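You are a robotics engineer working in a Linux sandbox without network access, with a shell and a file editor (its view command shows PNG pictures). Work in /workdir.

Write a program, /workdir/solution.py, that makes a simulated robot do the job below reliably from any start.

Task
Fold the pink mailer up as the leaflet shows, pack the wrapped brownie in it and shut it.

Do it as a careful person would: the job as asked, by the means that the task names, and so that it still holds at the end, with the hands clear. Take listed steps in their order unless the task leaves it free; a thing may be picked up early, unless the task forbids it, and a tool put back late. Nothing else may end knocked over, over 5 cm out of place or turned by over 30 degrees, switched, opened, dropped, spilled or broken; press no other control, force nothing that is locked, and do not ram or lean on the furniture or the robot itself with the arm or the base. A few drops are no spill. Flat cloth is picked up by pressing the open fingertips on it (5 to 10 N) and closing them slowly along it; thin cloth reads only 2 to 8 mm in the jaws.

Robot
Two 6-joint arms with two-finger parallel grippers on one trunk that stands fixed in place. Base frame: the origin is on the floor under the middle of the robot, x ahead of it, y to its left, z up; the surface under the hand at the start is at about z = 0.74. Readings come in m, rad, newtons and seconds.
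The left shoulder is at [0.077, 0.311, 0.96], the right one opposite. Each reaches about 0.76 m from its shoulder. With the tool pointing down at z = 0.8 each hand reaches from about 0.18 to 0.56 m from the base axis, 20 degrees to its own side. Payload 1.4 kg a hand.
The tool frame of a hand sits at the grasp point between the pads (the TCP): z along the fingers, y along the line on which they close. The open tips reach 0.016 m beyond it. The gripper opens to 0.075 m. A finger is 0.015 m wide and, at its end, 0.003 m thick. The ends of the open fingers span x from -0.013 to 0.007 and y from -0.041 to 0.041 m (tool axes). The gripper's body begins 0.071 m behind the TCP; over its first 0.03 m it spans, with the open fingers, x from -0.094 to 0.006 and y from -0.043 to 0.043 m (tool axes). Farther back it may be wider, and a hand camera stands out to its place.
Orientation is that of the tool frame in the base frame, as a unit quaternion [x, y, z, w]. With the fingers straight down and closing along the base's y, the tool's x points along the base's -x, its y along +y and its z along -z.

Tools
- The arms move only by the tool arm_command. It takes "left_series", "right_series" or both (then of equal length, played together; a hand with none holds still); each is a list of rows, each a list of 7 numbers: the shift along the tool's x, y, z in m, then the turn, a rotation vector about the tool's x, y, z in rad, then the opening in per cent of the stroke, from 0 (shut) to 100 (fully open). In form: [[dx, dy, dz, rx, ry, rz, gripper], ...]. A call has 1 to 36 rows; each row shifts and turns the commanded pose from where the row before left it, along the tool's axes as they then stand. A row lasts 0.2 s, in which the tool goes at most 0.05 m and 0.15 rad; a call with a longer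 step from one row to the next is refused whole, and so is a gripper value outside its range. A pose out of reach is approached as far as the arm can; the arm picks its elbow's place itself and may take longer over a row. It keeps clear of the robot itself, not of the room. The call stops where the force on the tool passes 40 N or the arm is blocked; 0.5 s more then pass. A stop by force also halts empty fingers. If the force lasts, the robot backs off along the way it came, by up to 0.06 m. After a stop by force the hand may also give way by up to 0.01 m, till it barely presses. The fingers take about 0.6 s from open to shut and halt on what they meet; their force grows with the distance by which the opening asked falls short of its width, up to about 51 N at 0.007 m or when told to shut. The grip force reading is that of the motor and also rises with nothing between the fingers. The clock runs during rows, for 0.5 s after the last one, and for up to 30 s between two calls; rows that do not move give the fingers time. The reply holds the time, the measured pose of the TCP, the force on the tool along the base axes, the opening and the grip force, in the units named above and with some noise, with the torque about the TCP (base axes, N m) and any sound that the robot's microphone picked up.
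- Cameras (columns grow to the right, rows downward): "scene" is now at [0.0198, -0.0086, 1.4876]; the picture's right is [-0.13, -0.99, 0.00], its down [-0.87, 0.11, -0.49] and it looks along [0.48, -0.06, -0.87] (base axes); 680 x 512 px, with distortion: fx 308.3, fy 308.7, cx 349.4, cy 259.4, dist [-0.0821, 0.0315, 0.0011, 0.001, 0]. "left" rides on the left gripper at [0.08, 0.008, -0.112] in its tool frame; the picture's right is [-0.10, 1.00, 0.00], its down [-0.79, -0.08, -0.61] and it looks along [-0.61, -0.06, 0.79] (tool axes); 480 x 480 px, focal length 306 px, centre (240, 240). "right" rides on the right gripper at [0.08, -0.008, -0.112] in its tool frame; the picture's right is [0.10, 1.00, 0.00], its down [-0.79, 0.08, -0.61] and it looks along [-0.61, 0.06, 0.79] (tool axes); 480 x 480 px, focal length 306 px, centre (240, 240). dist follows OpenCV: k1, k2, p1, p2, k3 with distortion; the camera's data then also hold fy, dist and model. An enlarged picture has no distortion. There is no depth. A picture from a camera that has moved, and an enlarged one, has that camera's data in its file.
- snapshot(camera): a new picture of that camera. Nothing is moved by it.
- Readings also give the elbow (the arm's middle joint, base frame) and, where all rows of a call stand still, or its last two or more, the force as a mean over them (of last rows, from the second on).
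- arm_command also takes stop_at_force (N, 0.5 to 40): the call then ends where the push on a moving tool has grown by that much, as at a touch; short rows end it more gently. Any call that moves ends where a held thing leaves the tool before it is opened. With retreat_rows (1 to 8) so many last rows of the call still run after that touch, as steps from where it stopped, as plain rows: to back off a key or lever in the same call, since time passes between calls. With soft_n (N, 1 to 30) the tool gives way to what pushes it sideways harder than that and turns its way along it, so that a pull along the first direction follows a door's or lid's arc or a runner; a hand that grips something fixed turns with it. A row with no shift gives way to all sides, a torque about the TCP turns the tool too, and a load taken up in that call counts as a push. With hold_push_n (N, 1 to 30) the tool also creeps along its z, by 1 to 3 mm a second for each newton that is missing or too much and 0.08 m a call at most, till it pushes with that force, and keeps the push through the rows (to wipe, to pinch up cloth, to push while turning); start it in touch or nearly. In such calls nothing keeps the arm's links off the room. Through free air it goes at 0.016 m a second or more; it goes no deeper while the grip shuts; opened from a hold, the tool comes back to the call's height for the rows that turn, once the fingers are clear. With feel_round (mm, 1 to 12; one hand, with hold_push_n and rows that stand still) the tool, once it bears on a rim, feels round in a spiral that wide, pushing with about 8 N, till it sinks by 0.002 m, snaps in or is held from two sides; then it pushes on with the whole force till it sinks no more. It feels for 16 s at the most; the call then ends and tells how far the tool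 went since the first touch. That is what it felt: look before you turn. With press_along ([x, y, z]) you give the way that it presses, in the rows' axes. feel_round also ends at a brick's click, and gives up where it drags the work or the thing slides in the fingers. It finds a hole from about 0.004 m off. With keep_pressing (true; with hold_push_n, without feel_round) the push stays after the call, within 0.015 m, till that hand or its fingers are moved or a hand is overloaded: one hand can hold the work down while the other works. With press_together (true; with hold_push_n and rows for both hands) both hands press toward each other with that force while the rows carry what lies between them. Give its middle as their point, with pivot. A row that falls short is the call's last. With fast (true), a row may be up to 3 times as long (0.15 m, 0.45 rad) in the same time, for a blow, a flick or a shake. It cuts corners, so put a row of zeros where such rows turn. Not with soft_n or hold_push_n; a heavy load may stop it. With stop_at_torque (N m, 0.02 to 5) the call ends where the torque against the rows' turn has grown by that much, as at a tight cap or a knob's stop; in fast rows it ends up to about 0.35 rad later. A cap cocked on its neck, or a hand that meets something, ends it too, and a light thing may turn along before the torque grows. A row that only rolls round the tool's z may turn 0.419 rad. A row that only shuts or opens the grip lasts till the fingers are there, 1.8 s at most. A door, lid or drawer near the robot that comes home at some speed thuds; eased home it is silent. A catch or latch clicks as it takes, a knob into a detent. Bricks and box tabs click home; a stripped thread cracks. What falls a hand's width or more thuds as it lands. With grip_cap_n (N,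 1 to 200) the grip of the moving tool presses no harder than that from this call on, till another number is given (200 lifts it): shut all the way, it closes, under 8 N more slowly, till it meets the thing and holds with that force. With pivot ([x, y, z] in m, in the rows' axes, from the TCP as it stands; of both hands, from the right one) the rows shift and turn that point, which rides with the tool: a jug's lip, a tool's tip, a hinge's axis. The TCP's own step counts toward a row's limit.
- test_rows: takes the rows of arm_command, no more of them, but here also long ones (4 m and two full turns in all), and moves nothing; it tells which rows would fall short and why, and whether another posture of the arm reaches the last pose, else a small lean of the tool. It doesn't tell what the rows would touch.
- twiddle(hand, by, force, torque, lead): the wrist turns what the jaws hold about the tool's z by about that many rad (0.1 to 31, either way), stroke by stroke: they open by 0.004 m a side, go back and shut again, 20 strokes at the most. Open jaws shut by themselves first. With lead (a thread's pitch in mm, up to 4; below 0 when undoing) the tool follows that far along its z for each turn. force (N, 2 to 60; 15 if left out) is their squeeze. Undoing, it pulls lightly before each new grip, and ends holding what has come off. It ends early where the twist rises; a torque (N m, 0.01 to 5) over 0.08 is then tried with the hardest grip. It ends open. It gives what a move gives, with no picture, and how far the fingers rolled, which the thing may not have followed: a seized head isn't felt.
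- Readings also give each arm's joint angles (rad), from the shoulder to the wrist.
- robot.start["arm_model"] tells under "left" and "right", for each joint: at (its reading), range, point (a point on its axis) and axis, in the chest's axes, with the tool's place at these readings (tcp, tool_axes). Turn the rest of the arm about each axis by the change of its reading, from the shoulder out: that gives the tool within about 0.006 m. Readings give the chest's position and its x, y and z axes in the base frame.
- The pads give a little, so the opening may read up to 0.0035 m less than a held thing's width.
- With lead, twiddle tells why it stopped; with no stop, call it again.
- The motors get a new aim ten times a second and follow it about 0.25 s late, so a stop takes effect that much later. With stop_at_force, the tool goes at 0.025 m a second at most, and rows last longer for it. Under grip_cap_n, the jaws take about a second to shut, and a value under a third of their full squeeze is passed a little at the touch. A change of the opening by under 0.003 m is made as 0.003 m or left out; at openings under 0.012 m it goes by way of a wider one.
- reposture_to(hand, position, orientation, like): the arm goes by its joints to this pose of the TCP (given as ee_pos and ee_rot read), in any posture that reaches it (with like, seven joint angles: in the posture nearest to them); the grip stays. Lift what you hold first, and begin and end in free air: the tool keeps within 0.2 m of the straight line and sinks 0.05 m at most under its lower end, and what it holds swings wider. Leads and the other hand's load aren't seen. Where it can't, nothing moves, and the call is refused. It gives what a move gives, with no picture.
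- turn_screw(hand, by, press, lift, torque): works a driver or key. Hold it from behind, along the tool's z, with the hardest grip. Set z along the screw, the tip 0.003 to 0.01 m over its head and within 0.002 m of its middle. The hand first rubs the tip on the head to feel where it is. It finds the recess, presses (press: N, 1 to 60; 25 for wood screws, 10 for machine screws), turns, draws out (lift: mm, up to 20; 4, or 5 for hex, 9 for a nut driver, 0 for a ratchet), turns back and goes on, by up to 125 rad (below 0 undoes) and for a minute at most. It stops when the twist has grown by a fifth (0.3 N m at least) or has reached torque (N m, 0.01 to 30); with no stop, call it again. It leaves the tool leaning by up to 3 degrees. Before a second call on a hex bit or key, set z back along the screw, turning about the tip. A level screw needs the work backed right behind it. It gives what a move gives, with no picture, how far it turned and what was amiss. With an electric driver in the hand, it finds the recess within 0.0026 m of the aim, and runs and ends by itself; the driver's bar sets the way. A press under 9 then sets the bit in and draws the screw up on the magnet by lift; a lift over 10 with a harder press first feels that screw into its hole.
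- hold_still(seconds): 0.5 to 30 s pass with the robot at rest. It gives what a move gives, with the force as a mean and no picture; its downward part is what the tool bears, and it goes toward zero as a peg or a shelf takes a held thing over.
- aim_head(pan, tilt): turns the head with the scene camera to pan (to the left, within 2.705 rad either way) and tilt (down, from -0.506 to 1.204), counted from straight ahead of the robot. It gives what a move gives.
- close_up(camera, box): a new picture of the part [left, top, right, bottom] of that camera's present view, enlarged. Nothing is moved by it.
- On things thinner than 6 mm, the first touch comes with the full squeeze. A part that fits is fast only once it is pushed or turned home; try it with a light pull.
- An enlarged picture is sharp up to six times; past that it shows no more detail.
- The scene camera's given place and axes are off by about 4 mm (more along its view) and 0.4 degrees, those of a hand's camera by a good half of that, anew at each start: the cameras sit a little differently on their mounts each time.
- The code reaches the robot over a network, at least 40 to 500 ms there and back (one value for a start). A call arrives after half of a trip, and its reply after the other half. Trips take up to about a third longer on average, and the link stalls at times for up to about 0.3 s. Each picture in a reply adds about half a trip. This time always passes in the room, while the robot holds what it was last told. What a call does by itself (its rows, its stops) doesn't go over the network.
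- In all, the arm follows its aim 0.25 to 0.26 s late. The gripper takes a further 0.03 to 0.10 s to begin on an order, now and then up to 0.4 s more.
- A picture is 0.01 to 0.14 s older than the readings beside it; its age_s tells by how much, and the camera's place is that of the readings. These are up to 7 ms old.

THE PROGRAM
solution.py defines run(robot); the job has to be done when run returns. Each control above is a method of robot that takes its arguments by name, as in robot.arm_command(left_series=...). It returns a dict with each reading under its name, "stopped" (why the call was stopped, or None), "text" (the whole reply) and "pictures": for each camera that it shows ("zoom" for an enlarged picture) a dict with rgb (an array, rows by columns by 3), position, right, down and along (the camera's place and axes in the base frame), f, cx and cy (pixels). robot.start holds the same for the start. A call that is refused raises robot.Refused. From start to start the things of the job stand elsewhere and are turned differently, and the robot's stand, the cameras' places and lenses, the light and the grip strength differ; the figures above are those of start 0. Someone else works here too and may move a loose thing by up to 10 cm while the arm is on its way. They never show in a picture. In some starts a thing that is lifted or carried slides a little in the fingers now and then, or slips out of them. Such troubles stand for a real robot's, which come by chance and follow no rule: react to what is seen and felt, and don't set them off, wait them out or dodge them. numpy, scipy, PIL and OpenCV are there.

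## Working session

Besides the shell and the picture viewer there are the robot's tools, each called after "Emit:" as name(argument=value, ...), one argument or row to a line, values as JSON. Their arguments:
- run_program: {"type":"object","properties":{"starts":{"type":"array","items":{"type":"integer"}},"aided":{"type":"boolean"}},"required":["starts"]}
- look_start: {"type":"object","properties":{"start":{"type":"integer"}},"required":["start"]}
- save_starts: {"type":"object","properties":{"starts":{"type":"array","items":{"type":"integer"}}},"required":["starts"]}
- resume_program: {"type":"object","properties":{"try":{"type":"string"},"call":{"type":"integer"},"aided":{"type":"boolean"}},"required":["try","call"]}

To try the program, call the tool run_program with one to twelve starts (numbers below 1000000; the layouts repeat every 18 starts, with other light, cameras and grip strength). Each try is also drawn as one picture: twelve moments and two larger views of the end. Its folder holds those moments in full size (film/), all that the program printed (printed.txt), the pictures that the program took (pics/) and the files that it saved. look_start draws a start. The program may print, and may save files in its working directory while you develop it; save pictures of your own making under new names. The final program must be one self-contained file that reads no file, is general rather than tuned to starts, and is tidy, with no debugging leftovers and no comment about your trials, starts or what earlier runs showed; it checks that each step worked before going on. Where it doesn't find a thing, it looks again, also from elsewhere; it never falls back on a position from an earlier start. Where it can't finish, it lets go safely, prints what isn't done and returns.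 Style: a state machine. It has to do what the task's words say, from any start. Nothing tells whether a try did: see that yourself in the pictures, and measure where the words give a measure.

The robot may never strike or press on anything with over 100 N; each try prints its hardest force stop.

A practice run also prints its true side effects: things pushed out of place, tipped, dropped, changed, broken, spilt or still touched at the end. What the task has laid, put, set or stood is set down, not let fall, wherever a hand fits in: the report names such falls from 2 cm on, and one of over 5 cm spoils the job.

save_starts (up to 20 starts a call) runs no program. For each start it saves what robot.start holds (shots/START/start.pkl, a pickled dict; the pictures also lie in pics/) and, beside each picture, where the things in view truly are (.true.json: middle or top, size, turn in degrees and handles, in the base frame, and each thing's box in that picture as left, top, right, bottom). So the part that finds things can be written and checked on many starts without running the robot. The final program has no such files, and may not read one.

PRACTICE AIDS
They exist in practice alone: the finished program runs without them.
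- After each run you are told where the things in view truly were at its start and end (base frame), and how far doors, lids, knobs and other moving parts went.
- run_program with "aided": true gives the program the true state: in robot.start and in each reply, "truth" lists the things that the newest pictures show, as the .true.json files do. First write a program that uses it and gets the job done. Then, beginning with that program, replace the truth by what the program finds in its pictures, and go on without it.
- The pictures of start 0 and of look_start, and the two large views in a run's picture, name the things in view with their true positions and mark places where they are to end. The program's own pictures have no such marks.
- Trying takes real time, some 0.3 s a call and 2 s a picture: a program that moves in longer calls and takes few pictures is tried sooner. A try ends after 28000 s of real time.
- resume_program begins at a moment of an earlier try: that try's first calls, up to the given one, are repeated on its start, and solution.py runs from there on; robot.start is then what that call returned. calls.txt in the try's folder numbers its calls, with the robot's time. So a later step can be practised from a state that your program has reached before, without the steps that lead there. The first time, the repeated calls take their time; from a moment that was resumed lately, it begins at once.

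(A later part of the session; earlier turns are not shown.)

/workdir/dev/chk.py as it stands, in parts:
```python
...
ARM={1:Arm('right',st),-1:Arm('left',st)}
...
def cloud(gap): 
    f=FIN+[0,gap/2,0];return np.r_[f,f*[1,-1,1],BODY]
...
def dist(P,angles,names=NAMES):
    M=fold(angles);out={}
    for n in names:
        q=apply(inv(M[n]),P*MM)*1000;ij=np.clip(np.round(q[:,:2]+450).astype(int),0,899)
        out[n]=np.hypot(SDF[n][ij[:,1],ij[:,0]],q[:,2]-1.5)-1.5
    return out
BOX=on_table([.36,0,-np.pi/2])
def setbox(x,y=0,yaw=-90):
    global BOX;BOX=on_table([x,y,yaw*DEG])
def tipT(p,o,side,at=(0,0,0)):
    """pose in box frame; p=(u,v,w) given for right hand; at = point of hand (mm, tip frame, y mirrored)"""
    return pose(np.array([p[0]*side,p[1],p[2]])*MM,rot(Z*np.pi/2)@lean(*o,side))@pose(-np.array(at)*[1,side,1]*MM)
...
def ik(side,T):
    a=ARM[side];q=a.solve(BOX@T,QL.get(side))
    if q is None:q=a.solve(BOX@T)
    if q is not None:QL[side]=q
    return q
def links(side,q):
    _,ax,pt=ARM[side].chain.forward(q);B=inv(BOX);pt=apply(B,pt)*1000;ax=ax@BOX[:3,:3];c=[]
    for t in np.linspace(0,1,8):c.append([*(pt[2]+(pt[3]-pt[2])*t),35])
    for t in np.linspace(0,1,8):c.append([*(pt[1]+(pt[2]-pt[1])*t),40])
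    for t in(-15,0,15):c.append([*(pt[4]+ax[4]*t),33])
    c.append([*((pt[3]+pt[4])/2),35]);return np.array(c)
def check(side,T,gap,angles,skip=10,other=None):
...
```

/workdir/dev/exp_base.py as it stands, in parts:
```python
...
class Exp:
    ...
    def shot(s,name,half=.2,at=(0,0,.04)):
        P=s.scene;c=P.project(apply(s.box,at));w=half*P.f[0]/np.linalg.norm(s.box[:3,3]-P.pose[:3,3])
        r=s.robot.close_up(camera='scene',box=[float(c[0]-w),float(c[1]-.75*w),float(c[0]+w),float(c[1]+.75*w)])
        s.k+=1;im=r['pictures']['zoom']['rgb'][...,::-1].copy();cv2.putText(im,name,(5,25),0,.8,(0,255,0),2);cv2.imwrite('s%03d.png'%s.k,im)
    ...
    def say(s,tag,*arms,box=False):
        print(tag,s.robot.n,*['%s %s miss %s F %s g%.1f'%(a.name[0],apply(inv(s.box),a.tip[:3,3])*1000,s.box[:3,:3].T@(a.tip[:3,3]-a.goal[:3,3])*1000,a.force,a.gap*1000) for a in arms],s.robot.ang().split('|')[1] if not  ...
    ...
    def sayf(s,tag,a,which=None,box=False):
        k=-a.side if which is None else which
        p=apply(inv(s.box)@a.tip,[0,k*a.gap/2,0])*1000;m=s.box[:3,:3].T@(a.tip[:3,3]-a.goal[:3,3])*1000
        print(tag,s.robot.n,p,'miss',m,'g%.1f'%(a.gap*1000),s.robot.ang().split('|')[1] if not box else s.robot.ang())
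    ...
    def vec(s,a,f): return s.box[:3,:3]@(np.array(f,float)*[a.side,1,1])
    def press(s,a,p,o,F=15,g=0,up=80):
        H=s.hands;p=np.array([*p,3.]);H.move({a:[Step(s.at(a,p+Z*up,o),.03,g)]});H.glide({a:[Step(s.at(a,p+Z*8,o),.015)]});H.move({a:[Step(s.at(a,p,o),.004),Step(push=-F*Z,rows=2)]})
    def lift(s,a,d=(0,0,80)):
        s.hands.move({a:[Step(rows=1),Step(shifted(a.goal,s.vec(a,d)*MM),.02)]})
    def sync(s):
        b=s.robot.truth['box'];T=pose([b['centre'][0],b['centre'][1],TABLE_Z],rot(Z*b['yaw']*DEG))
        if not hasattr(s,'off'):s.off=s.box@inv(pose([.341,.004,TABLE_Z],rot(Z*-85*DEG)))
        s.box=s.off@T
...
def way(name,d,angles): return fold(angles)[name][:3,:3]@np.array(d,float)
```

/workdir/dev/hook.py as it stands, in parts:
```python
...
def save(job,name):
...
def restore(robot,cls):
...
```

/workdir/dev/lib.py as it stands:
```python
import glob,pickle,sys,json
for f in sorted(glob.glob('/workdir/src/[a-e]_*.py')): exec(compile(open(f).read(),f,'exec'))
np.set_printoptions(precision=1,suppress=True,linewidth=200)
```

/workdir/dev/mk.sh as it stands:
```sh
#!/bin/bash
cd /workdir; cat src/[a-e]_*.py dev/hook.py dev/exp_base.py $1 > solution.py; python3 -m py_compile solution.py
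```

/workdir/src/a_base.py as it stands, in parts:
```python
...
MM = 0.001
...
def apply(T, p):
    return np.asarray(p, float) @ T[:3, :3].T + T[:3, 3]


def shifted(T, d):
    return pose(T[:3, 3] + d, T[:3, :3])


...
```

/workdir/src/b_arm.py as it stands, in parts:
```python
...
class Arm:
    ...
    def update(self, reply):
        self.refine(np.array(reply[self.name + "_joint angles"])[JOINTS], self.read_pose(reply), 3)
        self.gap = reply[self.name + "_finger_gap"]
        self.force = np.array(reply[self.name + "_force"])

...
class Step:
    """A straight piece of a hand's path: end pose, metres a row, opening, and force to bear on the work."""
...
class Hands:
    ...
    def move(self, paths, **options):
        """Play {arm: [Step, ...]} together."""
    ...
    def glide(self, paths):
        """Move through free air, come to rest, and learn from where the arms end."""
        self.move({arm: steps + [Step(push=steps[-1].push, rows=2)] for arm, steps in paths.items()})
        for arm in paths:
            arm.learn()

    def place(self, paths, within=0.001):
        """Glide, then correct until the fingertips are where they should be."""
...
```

```bash
cd /workdir
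cat > dev/t.py <<'E'
exec(open('/workdir/dev/chk.py').read().split("if __name__")[0])
def P(p,o,side,gap=0): return tipT(p,o,side,(0,-gap/2,0))
I=np.interp
setbox(.35)
an={'back':84,'left back ear':-18,'right back ear':-18}
H=(P((50,-20,3),(45,0,90),-1),0)
print('scoop',check(1,P((140,-80,1),(10,0,0),1,75),75,an,other=H), check(1,P((140,-80,1),(10,10,0),1,75),75,an,other=H))
for t,u in((0,135),(0,100),(10,80),(30,70),(60,65),(95,65)):
    an['front']=t;an['right front ear']=50;p=on('front',(u,-100,-4),an);p[2]=max(p[2],5)
    print(t,p,check(1,P(p,(I(t,[0,15,50,95],[57,70,70,55]),0,0),1),0,an,other=H),'|',check(-1,*H,an))
an['front']=90;an['right front ear']=25
print('pinch',check(1,P((30,-56.5,32),(35,0,90),1),75,an,other=H),'|',check(1,P((40,-56.5,32),(38,0,90),1),75,an,other=(P((40,-56.5,32),(38,0,90),-1),3)))
H=(P((40,-56.5,32),(38,0,90),-1),3)
for nm,sv in(('back',1),('front',-1)):
  for e in(-18,30,60,90,120,145,165):
    an['right %s ear'%nm]=e;p=on('right %s ear'%nm,(123,sv*76,-3),an)
    o=(I(e,[0,90,165],[55,45,40]),sv*I(e,[0,90,165],[-10,8,25]),90)
    print(nm,e,p,check(1,P(p,o,1),0,an,other=H))
  an['right %s ear'%nm]=85
E
python3 dev/t.py
```

```text
scoop J3:0.81 Rfront ear:10@10 Router:10@11 tab11 plate18 hand85 J3:0.65 Rfront ear:9@11 tab10 plate0 hand85
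0 [ 135. -100.    5.] J3:0.52  tab7 plate22 hand192 | J3:0.72 floor:4@11 tab7
0 [ 100. -100.    5.] J3:0.48 Rfront ear:6@37 Rinner:11@87 tab7 plate22 hand160 | J3:0.72 floor:4@11 tab7
10 [  80.  -100.3    5. ] J5:0.44 Rfront ear:-1@13 Rinner:-1@94 front:3@11 tab-1 hand143 | J3:0.72 floor:4@11 tab7
30 [ 70.  -96.9  18.5] J5:0.39 front:-1@15 Rfront ear:-1@40 Rinner:2@87 tab5 plate39 hand133 | J3:0.72 floor:4@11 tab7
60 [ 65.  -83.   36.4] J5:0.45 Rfront ear:-1@23 front:-1@15 tab29 plate20 hand123 | J3:0.72 floor:4@11 tab7
95 [ 65.  -58.2  45.3] J5:0.64 Rfront ear:-1@29 front:-1@15 tab48 plate40 hand114 | J3:0.72 Lfront ear:3@73 floor:4@11 front:6@66 tab7
pinch J3:0.74  tab38 hand29 | J3:0.68  tab37 hand18
back -18 [119.8  74.4  19.2] J6:0.49 Rback ear:-1@13 Rwing:-0@61 tab3 hand163
back 30 [120.2  43.6  22.5] J5:0.64 Rwing:-1@62 Rback ear:-1@11 tab17 hand138
back 60 [108.   28.2  24.1] J5:0.74 Rback ear:-1@13 Rwing:-1@90 tab27 hand111
back 90 [89.7 20.9 24.8] J3:0.70 Rback ear:-1@11 tab28 hand81
back 120 [70.2 23.7 24.6] J3:0.63 Rback ear:1@11 tab27 hand55
back 145 [56.8 33.3 23.5] J3:0.63 Rback ear:3@11 tab26 hand38
back 165 [49.9 44.5 22.4] J3:0.64 Rback ear:6@11 tab25 hand29
front -18 [119.8 -72.5  21. ] J3:0.19 Rfront ear:-1@15 tab4 hand127
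front 30 [120.2 -41.5  21. ] J3:0.45 Rfront ear:1@11 tab16 hand119
front 60 [108. -26.  21.] J3:0.66 Rfront ear:-1@11 tab24 hand104
front 90 [ 89.7 -18.7  21. ] J5:0.76 Rfront ear:-1@11 tab24 hand81
front 120 [ 70.2 -21.5  21. ] J5:0.75 Rfront ear:-0@11 Rback ear:6@40 tab24 link5 hand60
front 145 [ 56.8 -31.1  21. ] J5:0.75 Rfront ear:1@11 Rback ear:4@53 tab24 link-8 hand44
front 165 [ 49.9 -42.4  21. ] J5:0.74 Rfront ear:4@11 Rback ear:6@87 tab23 link-19 hand34
```

```bash
cd /workdir; cat > dev/t.py <<'E'
exec(open('/workdir/dev/chk.py').read().split("if __name__")[0])
def P(p,o,side,gap=0): return tipT(p,o,side,(0,-gap/2,0))
I=np.interp
setbox(.35)
an={'back':84,'left back ear':-18,'right back ear':-18,'front':90}
H=(P((40,-56.5,32),(38,0,90),-1),3)
for nm,sv in(('front',-1),('back',1)):
  for e in(-18 if sv>0 else 0,30,60,90,120,145,165):
    an['right %s ear'%nm]=e;p=on('right %s ear'%nm,(123,sv*76,-4),an)
    o=(I(e,[0,90,165],[50,40,35]),I(e,[0,90,165],[-5,15,45] if sv>0 else [0,0,0]),0)
    print(nm,e,p,check(1,P(p,o,1),0,an,other=H))
  an['right %s ear'%nm]=85
an['left back ear']=an['left front ear']=85
for t,f in((0,0),(20,0),(45,0),(70,0),(90,10),(90,45),(90,70),(90,90),(90,135),(90,160),(90,180)):
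    an.update({'right outer':t,'right top':f/2,'right inner':f/2});C=on('right inner',(185,-5,-1),an);O=np.array([90.5,-5,28])
    g=np.linalg.norm(C-O);l=np.degrees(np.arctan2(C[2]-O[2],O[0]-C[0]))
    if f<45:l=I(t,[0,45],[57,67]);g=I(t+f,[30,90],[0,63])
    o=(l,I(t,[0,60],[0,30]),0);C[2]=max(C[2],4)
    print(t,f,C,'g%.0f l%.0f'%(g,l),check(1,P(C,o,1,-g),g,an,other=H))
E
python3 dev/t.py
```

```text
front 0 [123. -62.  21.] J3:0.65 Rfront ear:-1@11 tab24 plate36 hand156
front 30 [120.7 -42.4  21. ] J5:0.73 Rfront ear:-1@18 tab25 hand154
front 60 [108.9 -26.5  21. ] J5:0.80 Rfront ear:2@11 Rwing:8@87 tab26 hand144
front 90 [ 90.7 -18.7  21. ] J5:0.87 Rwing:-1@87 Rfront ear:7@11 tab26 hand123
front 120 [ 71.1 -21.   21. ] J3:0.89 Rwing:-1@72 Rfront ear:4@11 lid:10@87 tab27 hand101
front 145 [ 57.4 -30.3  21. ] J3:0.87 Rwing:-1@72 lid:0@72 Rfront ear:1@11 tab27 link10 hand83
front 165 [ 50.1 -41.4  21. ] J3:0.84 Rfront ear:-1@11 Rwing:6@100 front:8@40 tab27 link13 hand73
back -18 [119.5  75.4  19.1] J5:0.66 Rback ear:-1@15 tab22 hand197
back 30 [120.7  44.5  22.4] J5:0.73 Rback ear:0@11 tab26 hand177
back 60 [108.9  28.7  24. ] J5:0.84 Rback ear:3@11 tab28 hand151
back 90 [90.7 20.9 24.8] J3:0.74 Rwing:-0@66 Rback ear:6@11 tab29 hand123
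back 120 [71.1 23.2 24.6] J3:0.57 Rwing:-1@83 Rfront ear:7@36 Rback ear:7@11 tab27 hand97
back 145 [57.4 32.5 23.6] J3:0.50 Rwing:-1@67 Rfront ear:4@46 Rback ear:6@11 tab25 hand80
back 165 [50.1 43.5 22.5] J3:0.49 Rfront ear:2@59 Rwing:3@66 Rback ear:5@11 tab23 hand71
0 0 [185.  -5.   4.] g0 l57 J5:0.55 Rinner:3@11 tab6 hand225
20 0 [180.   -5.   32.2] g0 l61 J5:0.46 Rinner:-1@15 tab32 hand217
45 0 [158.4  -5.   68.1] g16 l67 J5:0.44 Rinner:-0@11 tab49 hand184
70 0 [123.7  -5.   91.5] g42 l67 J3:0.28 Rinner:3@11 tab51 plate28 hand143
90 10 [84.6 -5.  98.1] g63 l67 J4:0.17 Rinner:6@11 tab38 plate29 hand105
90 45 [64.9 -5.  90.1] g67 l68 NOIK Rfront ear:7@11 Router:7@11 Rinner:7@11 tab26
90 70 [55.2 -5.  78.3] g61 l55 J3:0.33 Rfront ear:6@11 Router:6@11 Rinner:7@11 tab28 plate30 hand87
90 90 [51.6 -5.  66.7] g55 l45 J3:0.37 Rfront ear:5@11 Router:6@11 Rinner:6@11 tab29 plate29 hand82
90 135 [57.7 -5.  41.2] g35 l22 J3:0.55 Rfront ear:3@11 Router:3@11 Rinner:4@11 tab32 plate29 hand69
90 160 [68.4 -5.  31.4] g22 l9 J3:0.69 Rfront ear:1@10 Router:2@11 Rinner:2@11 tab34 plate30 hand56
90 180 [79.1 -5.  27.5] g11 l-3 J3:0.82 Rfront ear:-1@10 Rtop:-1@36 Router:-1@23 tab34 plate32 hand46
```

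```bash
cd /workdir; cat >> dev/chk.py.new <<'E'
E
rm dev/chk.py.new; cat > dev/opt.py <<'E'
exec(open('/workdir/dev/chk.py').read().split("if __name__")[0])
I=np.interp
def P(p,o,side,gap=0): return tipT(p,o,side,(0,-gap/2,0))
def margins(side,T,gap,angles,target=(),other=None,free=25):
    C=cloud(gap);Pt=apply(T,C*MM)*1000;far=C[:,2]<-12;m={}
    for n,v in dist(Pt,angles).items():
        m[n]=v[C[:,2]<-free].min()+8 if n in target else v[far].min()+(6 if n=='floor' else 0)
    m['tab']=Pt[C[:,2]<-30,2].min()
    W=apply(BOX,Pt*MM);m['plate']=np.hypot(np.maximum(W[:,0]-.15,0),np.maximum(np.maximum(W[:,2]-.9,.87-W[:,2]),0)).min()*1000-12
    if min(m.values())<-1:return m
    q=ik(side,T)
    if q is None:return {'ik':-20}
    ch=ARM[side].chain;j=np.minimum(q-ch.low,ch.high-q);m['J%d'%(j.argmin()+1)]=j.min()*60-5
    Lk=links(side,q);m['link']=min((v-Lk[:,3]).min() for v in dist(Lk[:,:3],angles).values())
    if other is not None:
        A=np.r_[np.c_[Pt[::3],np.zeros(len(Pt[::3]))],Lk];d,i=other[0].query(A[:,:3],k=1);m['hand']=min((d-A[:,3]).min(),(np.linalg.norm(A[:,None,:3]-other[1][None,:,:3],axis=2)-A[:,None,3]-other[1][None,:,3]).min())-15
    return m
def holder(side,T,g):
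    return cKDTree(apply(T,cloud(g)*MM)*1000),links(side,ik(side,T))
def best(points,grid,other=None,side=1,cap=14,smooth=.04,free=25):
    """points: (label,p,gap,angles,target); grid: list of orientations or function(k)"""
    G=[np.array(list(grid(k) if callable(grid) else grid),float) for k in range(len(points))];M=[]
    for (lab,p,g,an,tg),Gk in zip(points,G):
        M.append([min(margins(side,P(p,o,side,g),abs(g),an,tg,other,free).items(),key=lambda kv:kv[1]) for o in Gk])
    cost=[np.array([(cap-min(v,cap))**2/10 for _,v in m]) for m in M];acc=cost[0];back=[]
    for k in range(1,len(points)):
        t=acc[:,None]+smooth*np.linalg.norm(G[k-1][:,None]-G[k][None],axis=2)**2/10;back.append(t.argmin(0));acc=t.min(0)+cost[k]
    i=acc.argmin();path=[i]
    for b in back[::-1]:i=b[i];path.append(i)
    for k,i in enumerate(path[::-1]):print(points[k][0],np.round(points[k][1]),G[k][i],'%s %.0f'%M[k][i])
E
cat > dev/t.py <<'E'
exec(open('/workdir/dev/opt.py').read())
setbox(.35)
an={'back':84,'left back ear':-18,'right back ear':-18,'front':90}
H=holder(-1,P((40,-56.5,32),(38,0,90),-1),3)
for nm,sv in(('front',-1),('back',1)):
  pts=[]
  for e in(-18 if sv>0 else 0,40,90,130,165):
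    n='right %s ear'%nm;an[n]=e;pts.append(((nm,e),on(n,(123,sv*78,-5),an),0,dict(an),[n]))
  best(pts,list(itertools.product((15,30,45,60),(-15,0,15,30,45),(0,30,60,90))),H)
  an['right %s ear'%nm]=85
E
time python3 dev/t.py
```

```text
('front', 0) [123. -63.  23.] [60. 15.  0.] plate 15
('front', 40) [118. -37.  23.] [60. 15.  0.] J3 21
('front', 90) [ 92. -19.  23.] [60. 15.  0.] right outer 21
('front', 130) [ 66. -23.  23.] [60. 15.  0.] front 17
('front', 165) [ 50. -40.  23.] [60.  0.  0.] right wing 8
('back', -18) [119.  77.  21.] [45. 30.  0.] right back ear 14
('back', 40) [118.  40.  25.] [45. 30.  0.] right back ear 12
('back', 90) [92. 21. 27.] [45. 30.  0.] right front ear 12
('back', 130) [66. 26. 26.] [15. 45. 30.] right front ear 9
('back', 165) [50. 43. 25.] [15. 45. 30.] lid 10
real	0m32.022s
user	0m27.401s
sys	0m1.340s
```

```bash
cd /workdir; cat >> dev/exp_base.py <<'E'
I=np.interp
def scoop(s,a,name,u,v,F=6,Ft=1.1,top=30):
    H=s.hands;o=(10,0,0);n=a.name+' '+name
    H.move({a:[Step(s.at(a,(u+7,v,50),o,75),.03,100)]});H.place({a:[Step(s.at(a,(u+6,v,7),o,75),.012)]})
    H.move({a:[Step(s.at(a,(u+6,v,0),o,75),.003,push=-2*Z,rows=3),Step(s.at(a,(u-2,v,0),o,75),.003,push=s.vec(a,(-2,0,-2))),Step(s.at(a,(u,v,0.5),o,75),.003,push=s.vec(a,(-F,0,-1.5)),rows=3)]});s.sayf('in',a)
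    def sc(t):
        an={'right '+name:t};return Step(s.at(a,on('right '+name,(u,v,.5),an),o,75),.01,push=s.vec(a,way('right '+name,(-F*I(t,[15,40],[1,.6]),0,Ft*min(1,t/10)),an)))
    H.move({a:[sc(t) for t in np.linspace(0,top,7)[1:]]});s.sayf('up',a)
    H.move({a:[Step(rows=2),Step(shifted(a.goal,s.vec(a,(15,0,10))*MM),.01)]})
    return s.A(n)
def pinch_front(s,a,u=40,t0=90):
    H=s.hands;o=(38,0,90);v0=-56.5-(t0<80)*12
    H.move({a:[Step(s.at(a,(u+50,v0,95),o),.025,100)]});H.glide({a:[Step(s.at(a,(u,v0,30),o),.015)]})
    H.move({a:[Step(s.at(a,(u,-56.5,30),o),.004,8,rows=6)]});H.place({a:[Step()]});H.move({a:[Step(grip=0,rows=3),Step(push=-6*Z,rows=2)]})
def unpinch(s,a,u=40):
    s.hands.move({a:[Step(grip=40,rows=3),Step(s.at(a,(u+55,-60,105),(38,0,90)),.02)]})
def ear(s,a,which,walls,top=165):
    H=s.hands;sv=1 if which=='back' else -1;n='right %s ear'%which
    def st(e,F=1.1,off=-4):
        an={**walls,n:e};o=(I(e,[90,135],[45,15]),I(e,[90,135],[30,45]),I(e,[90,135],[0,30])) if sv>0 else (60,I(e,[120,165],[12,0]),0)
        return Step(s.at(a,on(n,(123,sv*78,off),an),o),.012,0,push=s.vec(a,way(n,(0,0,F),an)))
    e0=s.A(a.name+' %s ear'%which);k=st(e0-22,0);far=shifted(k.pose,s.vec(a,(50,0,25))*MM)
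    H.move({a:[Step(shifted(far,s.vec(a,(20,-40*(sv>0),15))*MM),.025,0),Step(far,.02)]});H.glide({a:[k]})
    for T in(np.linspace(e0-22,90,9)[1:],np.linspace(90,top,7)[1:]):
        H.move({a:[st(e,off=I(e,[90,165],[-4,-1])) for e in T]});s.say(which,a)
    s.shot(which)
    H.move({a:[st(e,max(0,e-90)/70) for e in np.linspace(top,70,7)[1:]]});H.move({a:[Step(shifted(a.goal,s.vec(a,(70,0,30))*MM),.02)]});s.say('out',box=True)
E
cat > dev/e.py <<'E'
def run(robot):
    s,tag=restore(robot,Exp)
    L,R=s.left,s.right;H=s.hands;a=L;s.sync()
    H.move({a:[Step(s.at(a,(200,0,140),(45,0,30)),.03)]})
    s.press(L,(50,-35),(45,0,90),22);a=R;s.sync()
    for k in range(3):
        if scoop(s,a,'front ear',137.4,-80)>7:break
    else:return
    o=(57,0,0)
    H.move({a:[Step(s.at(a,(150,-90,30),o),.02,0)]});H.place({a:[Step(s.at(a,(146,-90,4),o),.01)]})
    H.move({a:[Step(s.at(a,(100,-95,4),o),.005,push=s.vec(a,(-1,0,0)))]});s.say('under',a)
    def st(t,F=1):
        an={'front':t};p=on('front',(I(t,[0,10,30,60],[100,85,75,70]),-100,-4),an);p[2]=max(p[2],4)
        return Step(s.at(a,p,(I(t,[0,15,50,95],[57,70,70,60]),0,0)),.008,push=s.vec(a,way('front',(0,0,3.3*F*min(1,t/10)),an)))
    for T in (np.linspace(0,30,7),np.linspace(30,85,8)):
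        H.move({a:[st(t) for t in T[1:]]});s.say('sweep',a,box=True)
    s.shot('front')
    H.move({a:[st(t,max(0,t-50)/35) for t in np.linspace(85,35,5)[1:]]});H.move({a:[Step(shifted(a.goal,s.vec(a,(90,0,30))*MM),.02)]});s.say('out',box=True);s.sync()
    pinch_front(s,R,t0=45);s.say('pinch',R,box=True);s.lift(L,(60,0,80));s.say('free',R,box=True);s.shot('pinch');s.sync();save(s,'pinchR')
E
dev/mk.sh dev/e.py
```

```text
(no output)
```

Emit:
resume_program(
  try="024_start5",
  call=98,
  aided=true,
)

```text
start 5: the program crashed; ended at 297 s after 19 calls; force stops 0; side effects: mailer is still touched; mailer right front ear is still touched; picture: runs/026_start5/film.png
truly, at the start (base frame, m): pink mailer middle [0.341, 0.004, 0.741], turned -85.0 degrees; wrapped brownie middle [0.446, -0.252, 0.754], turned -179.0 degrees; pink mailer inside top [0.345, 0.005, 0.743], turned -85.0 degrees; pink mailer left outer wall middle [0.33, 0.121, 0.741], turned to -0.0 degrees (shut 90.0, open 0.0); pink mailer left wall top middle [0.327, 0.153, 0.741], turned to 0.0 degrees (shut 90.0, open 0.0); pink mailer left front ear middle [0.247, 0.106, 0.741], turned to -0.0 degrees (shut 90.0, open 0.0); pink mailer left inner wall middle [0.324, 0.185, 0.741], turned to 0.0 degrees (shut 90.0, open 0.0); pink mailer left back ear middle [0.415, 0.121, 0.741], turned to 0.0 degrees (shut 90.0, open 0.0); pink mailer front wall middle [0.256, -0.003, 0.741], turned to 0.0 degrees (shut 90.0, open 0.0); pink mailer back wall middle [0.426, 0.012, 0.741], turned to -0.0 degrees (shut 90.0, open 0.0); pink mailer left lid wing middle [0.501, 0.117, 0.741], turned to 0.0 degrees (shut 90.0, open 0.0); pink mailer lid middle [0.509, 0.02, 0.741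], turned to -0.0 degrees (shut 90.0, open 0.0); pink mailer right outer wall middle [0.351, -0.113, 0.741], turned to -0.0 degrees (shut 90.0, open 0.0); pink mailer right front ear middle [0.267, -0.113, 0.741], turned to -0.0 degrees (shut 90.0, open 0.0); pink mailer right back ear middle [0.434, -0.098, 0.741], turned to 0.0 degrees (shut 90.0, open 0.0); pink mailer right wall top middle [0.354, -0.145, 0.741], turned to 0.0 degrees (shut 90.0, open 0.0)
truly, at the end (base frame, m): pink mailer middle [0.339, 0.003, 0.741], turned -85.0 degrees; wrapped brownie middle [0.446, -0.252, 0.754], turned -179.0 degrees; pink mailer inside top [0.343, 0.004, 0.743], turned -85.0 degrees; pink mailer right front ear middle [0.264, -0.107, 0.758], turned to 40.0 degrees (shut 90.0, open 0.0); pink mailer left outer wall middle [0.329, 0.12, 0.742], turned to 0.1 degrees (shut 90.0, open 0.0); pink mailer left front ear middle [0.246, 0.106, 0.742], turned to 0.1 degrees (shut 90.0, open 0.0); pink mailer front wall middle [0.254, -0.004, 0.742], turned to 0.2 degrees (shut 90.0, open 0.0); pink mailer left wall top middle [0.326, 0.153, 0.742], turned to -0.0 degrees (shut 90.0, open 0.0); pink mailer right outer wall middle [0.349, -0.114, 0.742], turned to 0.1 degrees (shut 90.0, open 0.0); pink mailer right wall top middle [0.352, -0.146, 0.742], turned to 1.2 degrees (shut 90.0, open 0.0); pink mailer left back ear middle [0.397, 0.117, 0.768], turned to -18.4 degrees (shut 90.0, open 0.0); pink mailer back wall middle [0.398, 0.009, 0.771], turned to 84.6 degrees (shut 90.0, open 0.0); pink mailer right inner wall middle [0.355, -0.178, 0.742], turned to -0.0 degrees (shut 90.0, open 0.0); pink mailer left inner wall middle [0.324, 0.184, 0.742], turned to 0.0 degrees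 (shut 90.0, open 0.0); pink mailer left lid wing middle [0.391, 0.106, 0.855], turned to 15.1 degrees (shut 90.0, open 0.0); pink mailer lid middle [0.405, 0.009, 0.854], turned to 1.2 degrees (shut 90.0, open 0.0)
truly, parts that move: pink mailer left outer wall turns from 90 (shut) to 0 (open) degrees: -0 at the start, -0 to 0.1 on the way, 0.1 at the end; pink mailer left wall top turns from 90 (shut) to 0 (open) degrees: 0 at the start, 0 to 0 on the way, -0 at the end; pink mailer left front ear turns from 90 (shut) to 0 (open) degrees: -0 at the start, -0 to 0.1 on the way, 0.1 at the end; pink mailer left inner wall turns from 90 (shut) to 0 (open) degrees: 0 at the start, 0 to 0 on the way, 0 at the end; pink mailer left back ear turns from 90 (shut) to 0 (open) degrees: 0 at the start, -18.4 to 0 on the way, -18.4 at the end; pink mailer front wall turns from 90 (shut) to 0 (open) degrees: 0 at the start, 0 to 0.2 on the way, 0.2 at the end; pink mailer back wall turns from 90 (shut) to 0 (open) degrees: -0 at the start, -0 to 84.9 on the way, 84.6 at the end; pink mailer left lid wing turns from 90 (shut) to 0 (open) degrees: 0 at the start, 0 to 15.2 on the way, 15.1 at the end
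restored /workdir/state/back_98_258.0_238972969.pkl 0.0000
in 108 [134.2 -80.3  -1. ] miss [-3.2 -0.6 -1.5] g75.0  back=84.6 lid=1.3? RFE=0.9 RBE=-18.4 RT=1.2 LBE=-18.4 LW=15.2
up 109 [130.  -80.4  24. ] miss [-0.9 -0.3 -2.7] g75.0  back=84.6 lid=1.3? RFE=29.5 RBE=-18.4 RT=1.2 LBE=-18.4 LW=15.2
under 116 r [100.9 -96.7   3.2] miss [ 0.9 -1.7 -0.8] F [ 4.9 -4.  -6.5] g0.0  back=84.6 lid=1.2 RFE=39.5 RBE=-18.4? RT=1.2 LBE=-18.4 LW=15.1
   >> 117 ["right hand out of reach, approached as far as the arm can: row 1 (row 1: the arm would meet the robot's body; short by 0.009 m and 0.052 rad)"]
Traceback (most recent call last):
  File "solution.py", line 678, in run
    H.move({a:[st(t) for t in T[1:]]});s.say('sweep',a,box=True)
    ~~~~~~^^^^^^^^^^^^^^^^^^^^^^^^^^^^
  File "solution.py", line 284, in move
    raise Trouble("the arms were stopped: " + str(self.reply["stopped"]))
<run_path>.Trouble: the arms were stopped: None
```

```bash
cd /workdir; sed -i 's/\.87-W\[:,2\]/.80-W[:,2]/' dev/chk.py dev/opt.py; cat > dev/t.py <<'E'
exec(open('/workdir/dev/opt.py').read())
setbox(.335)
an={'back':84,'left back ear':-18,'right back ear':-18,'front':0}
H=holder(-1,P((50,-35,3),(45,0,90),-1),0)
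best([('scoop',(140,-75,1),75,dict(an),['right front ear'])],list(itertools.product((10,),(-20,-10,0),(0,15,30))),H)
pts=[]
for t,u,e in((0,145,10),(0,100,50),(15,82,65),(40,72,70),(85,70,75)):
    an['front']=t;an['right front ear']=e;p=on('front',(u,-98,-5),an);p[2]=max(p[2],4);pts.append((t,p,0,dict(an),['front','right front ear']))
best(pts,list(itertools.product((50,57,65,72),(-30,-20,-10,0),(-15,0,15,30))),H)
an['front']=90
H=holder(-1,P((40,-56.5,32),(38,0,90),-1),3)
for nm,sv in(('front',-1),):
  pts=[]
  for e in(20,60,90,130,165):
    n='right %s ear'%nm;an[n]=e;pts.append(((nm,e),on(n,(123,sv*78,-5),an),0,dict(an),[n]))
  best(pts,list(itertools.product((45,60,68),(-10,0,10,20),(0,20))),H)
E
time python3 dev/t.py
```

```text
scoop [140 -75   1] [ 10. -10.  15.] plate 8
0 [145. -98.   4.] [ 50. -20.  30.] tab 13
0 [100. -98.   4.] [ 50. -20.  30.] right front ear 7
15 [ 82. -98.   6.] [ 50. -20.  30.] right front ear 7
40 [ 72. -92.  23.] [ 57. -20.  30.] right front ear 7
85 [ 70. -67.  42.] [ 50. -10.  30.] right front ear 8
('front', 20) [123. -50.  23.] [60.  0.  0.] right front ear 15
('front', 60) [110. -27.  23.] [60.  0.  0.] right outer 22
('front', 90) [ 92. -19.  23.] [60.  0.  0.] right wing 17
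('front', 130) [ 66. -23.  23.] [60. 10.  0.] right wing 12
('front', 165) [ 50. -40.  23.] [68.  0.  0.] front 9
real	0m15.273s
user	0m12.517s
sys	0m1.497s
```

```bash
cd /workdir; python3 - <<'E'
s=open('dev/e.py').read()
s=s.replace("o=(57,0,0)","o=(52,-20,25)").replace("(I(t,[0,15,50,95],[57,70,70,60]),0,0)","(I(t,[0,15,50,95],[52,57,60,52]),I(t,[40,85],[-20,-10]),25)")
open('dev/e.py','w').write(s)
s=open('dev/exp_base.py').read()
s=s.replace("(60,I(e,[120,165],[12,0]),0)","(I(e,[130,165],[60,65]),3,0)")
open('dev/exp_base.py','w').write(s)
E
dev/mk.sh dev/e.py
```

```text
(no output)
```

Emit:
resume_program(
  try="024_start5",
  call=98,
  aided=true,
)

```text
start 5: the program crashed; ended at 294 s after 16 calls; force stops 1, the hardest at 40 N; side effects: mailer is still touched; picture: runs/027_start5/film.png
truly, at the start (base frame, m): pink mailer middle [0.341, 0.004, 0.741], turned -85.0 degrees; wrapped brownie middle [0.446, -0.252, 0.754], turned -179.0 degrees; pink mailer inside top [0.345, 0.005, 0.743], turned -85.0 degrees; pink mailer left outer wall middle [0.33, 0.121, 0.741], turned to -0.0 degrees (shut 90.0, open 0.0); pink mailer left wall top middle [0.327, 0.153, 0.741], turned to 0.0 degrees (shut 90.0, open 0.0); pink mailer left front ear middle [0.247, 0.106, 0.741], turned to -0.0 degrees (shut 90.0, open 0.0); pink mailer left inner wall middle [0.324, 0.185, 0.741], turned to 0.0 degrees (shut 90.0, open 0.0); pink mailer left back ear middle [0.415, 0.121, 0.741], turned to 0.0 degrees (shut 90.0, open 0.0); pink mailer front wall middle [0.256, -0.003, 0.741], turned to 0.0 degrees (shut 90.0, open 0.0); pink mailer back wall middle [0.426, 0.012, 0.741], turned to -0.0 degrees (shut 90.0, open 0.0); pink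 mailer left lid wing middle [0.501, 0.117, 0.741], turned to 0.0 degrees (shut 90.0, open 0.0); pink mailer lid middle [0.509, 0.02, 0.741], turned to -0.0 degrees (shut 90.0, open 0.0); pink mailer right outer wall middle [0.351, -0.113, 0.741], turned to -0.0 degrees (shut 90.0, open 0.0); pink mailer right front ear middle [0.267, -0.113, 0.741], turned to -0.0 degrees (shut 90.0, open 0.0); pink mailer right back ear middle [0.434, -0.098, 0.741], turned to 0.0 degrees (shut 90.0, open 0.0); pink mailer right wall top middle [0.354, -0.145, 0.741], turned to 0.0 degrees (shut 90.0, open 0.0)
truly, at the end (base frame, m): pink mailer middle [0.339, 0.012, 0.741], turned -92.0 degrees; wrapped brownie middle [0.446, -0.252, 0.754], turned -179.0 degrees; pink mailer inside top [0.343, 0.011, 0.743], turned -92.0 degrees; pink mailer right front ear middle [0.252, -0.095, 0.746], turned to 9.5 degrees (shut 90.0, open 0.0); pink mailer left outer wall middle [0.344, 0.129, 0.742], turned to 0.1 degrees (shut 90.0, open 0.0); pink mailer front wall middle [0.254, 0.014, 0.741], turned to 0.0 degrees (shut 90.0, open 0.0); pink mailer left front ear middle [0.259, 0.124, 0.742], turned to 0.2 degrees (shut 90.0, open 0.0); pink mailer right wall top middle [0.334, -0.138, 0.742], turned to 0.6 degrees (shut 90.0, open 0.0); pink mailer right inner wall middle [0.333, -0.17, 0.742], turned to -0.0 degrees (shut 90.0, open 0.0); pink mailer right outer wall middle [0.335, -0.106, 0.742], turned to 0.3 degrees (shut 90.0, open 0.0); pink mailer left wall top middle [0.345, 0.161, 0.742], turned to -0.0 degrees (shut 90.0, open 0.0); pink mailer back wall middle [0.4, 0.009, 0.77], turned to 82.3 degrees (shut 90.0, open 0.0); pink mailer left back ear middle [0.411, 0.118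, 0.768], turned to -18.3 degrees (shut 90.0, open 0.0); pink mailer left inner wall middle [0.346, 0.193, 0.742], turned to 0.0 degrees (shut 90.0, open 0.0); pink mailer left lid wing middle [0.408, 0.107, 0.855], turned to 15.1 degrees (shut 90.0, open 0.0); pink mailer lid middle [0.41, 0.009, 0.854], turned to 0.8 degrees (shut 90.0, open 0.0)
truly, parts that move: pink mailer left outer wall turns from 90 (shut) to 0 (open) degrees: -0 at the start, -0 to 0.1 on the way, 0.1 at the end; pink mailer left wall top turns from 90 (shut) to 0 (open) degrees: 0 at the start, 0 to 0 on the way, -0 at the end; pink mailer left front ear turns from 90 (shut) to 0 (open) degrees: -0 at the start, -0 to 0.2 on the way, 0.2 at the end; pink mailer left inner wall turns from 90 (shut) to 0 (open) degrees: 0 at the start, 0 to 0 on the way, 0 at the end; pink mailer left back ear turns from 90 (shut) to 0 (open) degrees: 0 at the start, -18.4 to 0 on the way, -18.3 at the end; pink mailer front wall turns from 90 (shut) to 0 (open) degrees: 0 at the start, 0 to 0.2 on the way, 0 at the end; pink mailer back wall turns from 90 (shut) to 0 (open) degrees: -0 at the start, -0 to 84.9 on the way, 82.3 at the end; pink mailer left lid wing turns from 90 (shut) to 0 (open) degrees: 0 at the start, 0 to 15.2 on the way, 15.1 at the end
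restored /workdir/state/back_98_258.0_238972969.pkl 0.0000
in 105 [133.5 -77.2  -0.5] miss [-4.   2.4 -1.1] g75.0  back=84.6 lid=1.3? RFE=0.7 RBE=-18.4 RT=1.3 LBE=-18.4 LW=15.2
up 106 [129.7 -77.   23.4] miss [-1.2  3.  -3.3] g75.0  back=84.6 lid=1.3? RFE=28.3 RBE=-18.4 RT=1.3 LBE=-18.4 LW=15.2
under 113 r [135.8 -94.8   0.3] miss [35.8  0.2 -3.7] F [ 10.5 -21.    3.8] g0.0  back=84.5 lid=1.2 RFE=6.5 RBE=-18.4? RT=1.3 LBE=-18.4 LW=15.1
   >> 114 ['stops so far: 1, the hardest at 40 N', 'stopped in row 7 (left hand): the force on the tool passed its limit at 40 N (the readings are from after the stop); the commanded pose is now the measured one']
Traceback (most recent call last):
  File "solution.py", line 678, in run
    H.move({a:[st(t) for t in T[1:]]});s.say('sweep',a,box=True)
    ~~~~~~^^^^^^^^^^^^^^^^^^^^^^^^^^^^
  File "solution.py", line 284, in move
    raise Trouble("the arms were stopped: " + str(self.reply["stopped"]))
<run_path>.Trouble: the arms were stopped: stopped in row 7 (left hand): the force on the tool passed its limit at 40 N (the readings are from after the stop); the commanded pose is now the measured one
```

```bash
cd /workdir; python3 - <<'E'
s=open('dev/e.py').read()
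s=s.replace("o=(52,-20,25)","o=(57,-10,0)").replace("137.4,-80)>7","137.4,-80,top=45)>12").replace("else:return\n","else:return\n    save(s,'fe')\n")
s=s.replace("H.move({a:[Step(s.at(a,(100,-95,4),o),.005,push","H.move({a:[Step(s.at(a,(120,-92,4),o),.005),Step(s.at(a,(100,-95,4),(55,-20,15)),.005,push")
s=s.replace("(I(t,[0,15,50,95],[52,57,60,52]),I(t,[40,85],[-20,-10]),25)","(I(t,[0,15,50,95],[55,60,60,52]),I(t,[40,85],[-20,-10]),I(t,[0,30],[15,25]))")
open('dev/e.py','w').write(s)
E
dev/mk.sh dev/e.py
```

```text
(no output)
```

Emit:
resume_program(
  try="024_start5",
  call=98,
  aided=true,
)

```text
start 5: the program ran to its end; ended at 322 s after 30 calls; force stops 0; side effects: none; picture: runs/028_start5/film.png
truly, at the start (base frame, m): pink mailer middle [0.341, 0.004, 0.741], turned -85.0 degrees; wrapped brownie middle [0.446, -0.252, 0.754], turned -179.0 degrees; pink mailer inside top [0.345, 0.005, 0.743], turned -85.0 degrees; pink mailer left outer wall middle [0.33, 0.121, 0.741], turned to -0.0 degrees (shut 90.0, open 0.0); pink mailer left wall top middle [0.327, 0.153, 0.741], turned to 0.0 degrees (shut 90.0, open 0.0); pink mailer left front ear middle [0.247, 0.106, 0.741], turned to -0.0 degrees (shut 90.0, open 0.0); pink mailer left inner wall middle [0.324, 0.185, 0.741], turned to 0.0 degrees (shut 90.0, open 0.0); pink mailer left back ear middle [0.415, 0.121, 0.741], turned to 0.0 degrees (shut 90.0, open 0.0); pink mailer front wall middle [0.256, -0.003, 0.741], turned to 0.0 degrees (shut 90.0, open 0.0); pink mailer back wall middle [0.426, 0.012, 0.741], turned to -0.0 degrees (shut 90.0, open 0.0); pink mailer left lid wing middle [0.501, 0.117, 0.741], turned to 0.0 degrees (shut 90.0, open 0.0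); pink mailer lid middle [0.509, 0.02, 0.741], turned to -0.0 degrees (shut 90.0, open 0.0); pink mailer right outer wall middle [0.351, -0.113, 0.741], turned to -0.0 degrees (shut 90.0, open 0.0); pink mailer right front ear middle [0.267, -0.113, 0.741], turned to -0.0 degrees (shut 90.0, open 0.0); pink mailer right back ear middle [0.434, -0.098, 0.741], turned to 0.0 degrees (shut 90.0, open 0.0); pink mailer right wall top middle [0.354, -0.145, 0.741], turned to 0.0 degrees (shut 90.0, open 0.0)
truly, at the end (base frame, m): pink mailer middle [0.335, 0.004, 0.741], turned -88.0 degrees; wrapped brownie middle [0.446, -0.252, 0.754], turned -179.0 degrees; pink mailer inside top [0.339, 0.004, 0.743], turned -88.0 degrees; pink mailer right front ear middle [0.255, -0.102, 0.76], turned to 46.5 degrees (shut 90.0, open 0.0); pink mailer front wall middle [0.25, 0.0, 0.742], turned to 0.0 degrees (shut 90.0, open 0.0); pink mailer right outer wall middle [0.34, -0.114, 0.742], turned to 0.0 degrees (shut 90.0, open 0.0); pink mailer left outer wall middle [0.33, 0.121, 0.742], turned to 0.1 degrees (shut 90.0, open 0.0); pink mailer left lid wing middle [0.402, 0.104, 0.854], turned to 15.1 degrees (shut 90.0, open 0.0); pink mailer left wall top middle [0.329, 0.154, 0.742], turned to -0.0 degrees (shut 90.0, open 0.0); pink mailer left front ear middle [0.246, 0.11, 0.742], turned to 0.1 degrees (shut 90.0, open 0.0); pink mailer right wall top middle [0.341, -0.146, 0.742], turned to 1.1 degrees (shut 90.0, open 0.0); pink mailer left inner wall middle [0.328, 0.185, 0.742], turned to 0.0 degrees (shut 90.0, open 0.0); pink mailer left back ear middle [0.4, 0.115, 0.767], turned to -18.3 degrees (shut 90.0, open 0.0); pink mailer back wall middle [0.397,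 0.006, 0.77], turned to 79.2 degrees (shut 90.0, open 0.0); pink mailer right back ear middle [0.409, -0.102, 0.767], turned to -18.4 degrees (shut 90.0, open 0.0); pink mailer right inner wall middle [0.342, -0.178, 0.742], turned to -0.0 degrees (shut 90.0, open 0.0)
truly, parts that move: pink mailer left outer wall turns from 90 (shut) to 0 (open) degrees: -0 at the start, -0 to 0.1 on the way, 0.1 at the end; pink mailer left wall top turns from 90 (shut) to 0 (open) degrees: 0 at the start, 0 to 0 on the way, -0 at the end; pink mailer left front ear turns from 90 (shut) to 0 (open) degrees: -0 at the start, -0 to 0.1 on the way, 0.1 at the end; pink mailer left inner wall turns from 90 (shut) to 0 (open) degrees: 0 at the start, 0 to 0 on the way, 0 at the end; pink mailer left back ear turns from 90 (shut) to 0 (open) degrees: 0 at the start, -18.4 to 0 on the way, -18.3 at the end; pink mailer front wall turns from 90 (shut) to 0 (open) degrees: 0 at the start, 0 to 0.7 on the way, 0 at the end; pink mailer back wall turns from 90 (shut) to 0 (open) degrees: -0 at the start, -0 to 84.9 on the way, 79.2 at the end; pink mailer left lid wing turns from 90 (shut) to 0 (open) degrees: 0 at the start, 0 to 15.2 on the way, 15.1 at the end
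restored /workdir/state/back_98_258.0_238972969.pkl 0.0000
in 105 [133.6 -77.7   0.1] miss [-3.9  2.  -0.6] g75.0  back=84.6 lid=1.3? RFE=0.9 RBE=-18.4 RT=1.3 LBE=-18.4 LW=15.2
up 106 [121.9 -77.7  35.2] miss [-0.9  2.1 -2.5] g75.0  back=84.6 lid=1.2 RFE=42.7 RBE=-18.4? RT=1.3 LBE=-18.4 LW=15.2
== ckpt fe call 107 t 279.8
under 113 r [ 98.9 -87.5   3.7] miss [-1.1  7.5 -0.3] F [-7.   0.1  3.7] g0.0  back=84.6 lid=1.2 RFE=48.6 RBE=-18.4? RT=1.2 LBE=-18.4 LW=15.1
sweep 114 r [ 74.6 -93.8  25.5] miss [-0.4  3.1  7. ] F [ 4.5 -2.4 -5. ] g0.0 box [0.335, 0.004, 0.741] -88.0 0 | front=0.5 back=84.0 lid=1.1 RFE=112.0 RBE=-18.4? RT=1.1 LBE=-18.4 LW=15.1
sweep 115 r [ 68.5 -46.7  45.5] miss [-1.5 19.1  1.2] F [ 9.  -0.9 -5.2] g0.0 box [0.335, 0.004, 0.741] -88.0 0 | front=0.7 back=79.5 lid=1.1? RFE=60.1 RBE=-18.4 RT=1.1 LBE=-18.4 LW=15.1?
out 118 box [0.335, 0.004, 0.741] -88.0 0 | back=79.2 lid=1.1 RFE=46.4 RBE=-18.4? RT=1.1 LBE=-18.4 LW=15.1
pinch 126 r [ 47.5 -67.3  20.4] miss [  7.5 -10.8  -9.6] F [-3.8 -1.2  3.7] g0.0 box [0.335, 0.004, 0.741] -88.0 0 | back=79.2 lid=1.1? RFE=46.5 RBE=-18.4 RT=1.1 LBE=-18.3 LW=15.1
free 127 r [ 47.9 -67.6  20.2] miss [  7.9 -11.1  -9.8] F [-3.   0.3  3.7] g0.0 box [0.335, 0.004, 0.741] -88.0 0 | back=79.2 lid=1.1? RFE=46.5 RBE=-18.4 RT=1.1 LBE=-18.3 LW=15.1
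== ckpt pinchR call 128 t 322.1
```

```bash
cd /workdir; cat > dev/t.py <<'E'
exec(open('/workdir/dev/opt.py').read())
for x0 in(.335,.36):
  setbox(x0)
  an={'back':84,'left back ear':-18,'right back ear':-18,'front':0}
  for o in((66,0,0),(62,-10,0),(62,-10,8),(60,-20,10),(58,-20,15),(64,-10,8)):
    print(x0,o,[(k,round(v)) for k,v in sorted(margins(1,P((80,-100,3),o,1,75),75,an,['front','right front ear']).items(),key=lambda kv:kv[1]) if 'front' not in k][:3])
E
time python3 dev/t.py
```

```text
0.335 (66, 0, 0) [('plate', -12), ('right outer', 4), ('right top', 4)]
0.335 (62, -10, 0) [('plate', -6), ('right outer', 2), ('right top', 4)]
0.335 (62, -10, 8) [('plate', -12), ('tab', 7), ('right outer', 8)]
0.335 (60, -20, 10) [('right outer', 7), ('tab', 8), ('plate', 11)]
0.335 (58, -20, 15) [('plate', 8), ('tab', 9), ('right outer', 10)]
0.335 (64, -10, 8) [('plate', -12), ('tab', 6), ('right outer', 7)]
0.36 (66, 0, 0) [('plate', -4), ('right outer', 4), ('right top', 4)]
0.36 (62, -10, 0) [('right outer', 2), ('right top', 4), ('tab', 5)]
0.36 (62, -10, 8) [('tab', 7), ('right outer', 8), ('right top', 11)]
0.36 (60, -20, 10) [('right outer', 7), ('tab', 8), ('right top', 11)]
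0.36 (58, -20, 15) [('tab', 9), ('right outer', 10), ('right top', 15)]
0.36 (64, -10, 8) [('tab', 6), ('right outer', 7), ('right top', 9)]
real	0m4.315s
user	0m2.502s
sys	0m1.368s
```

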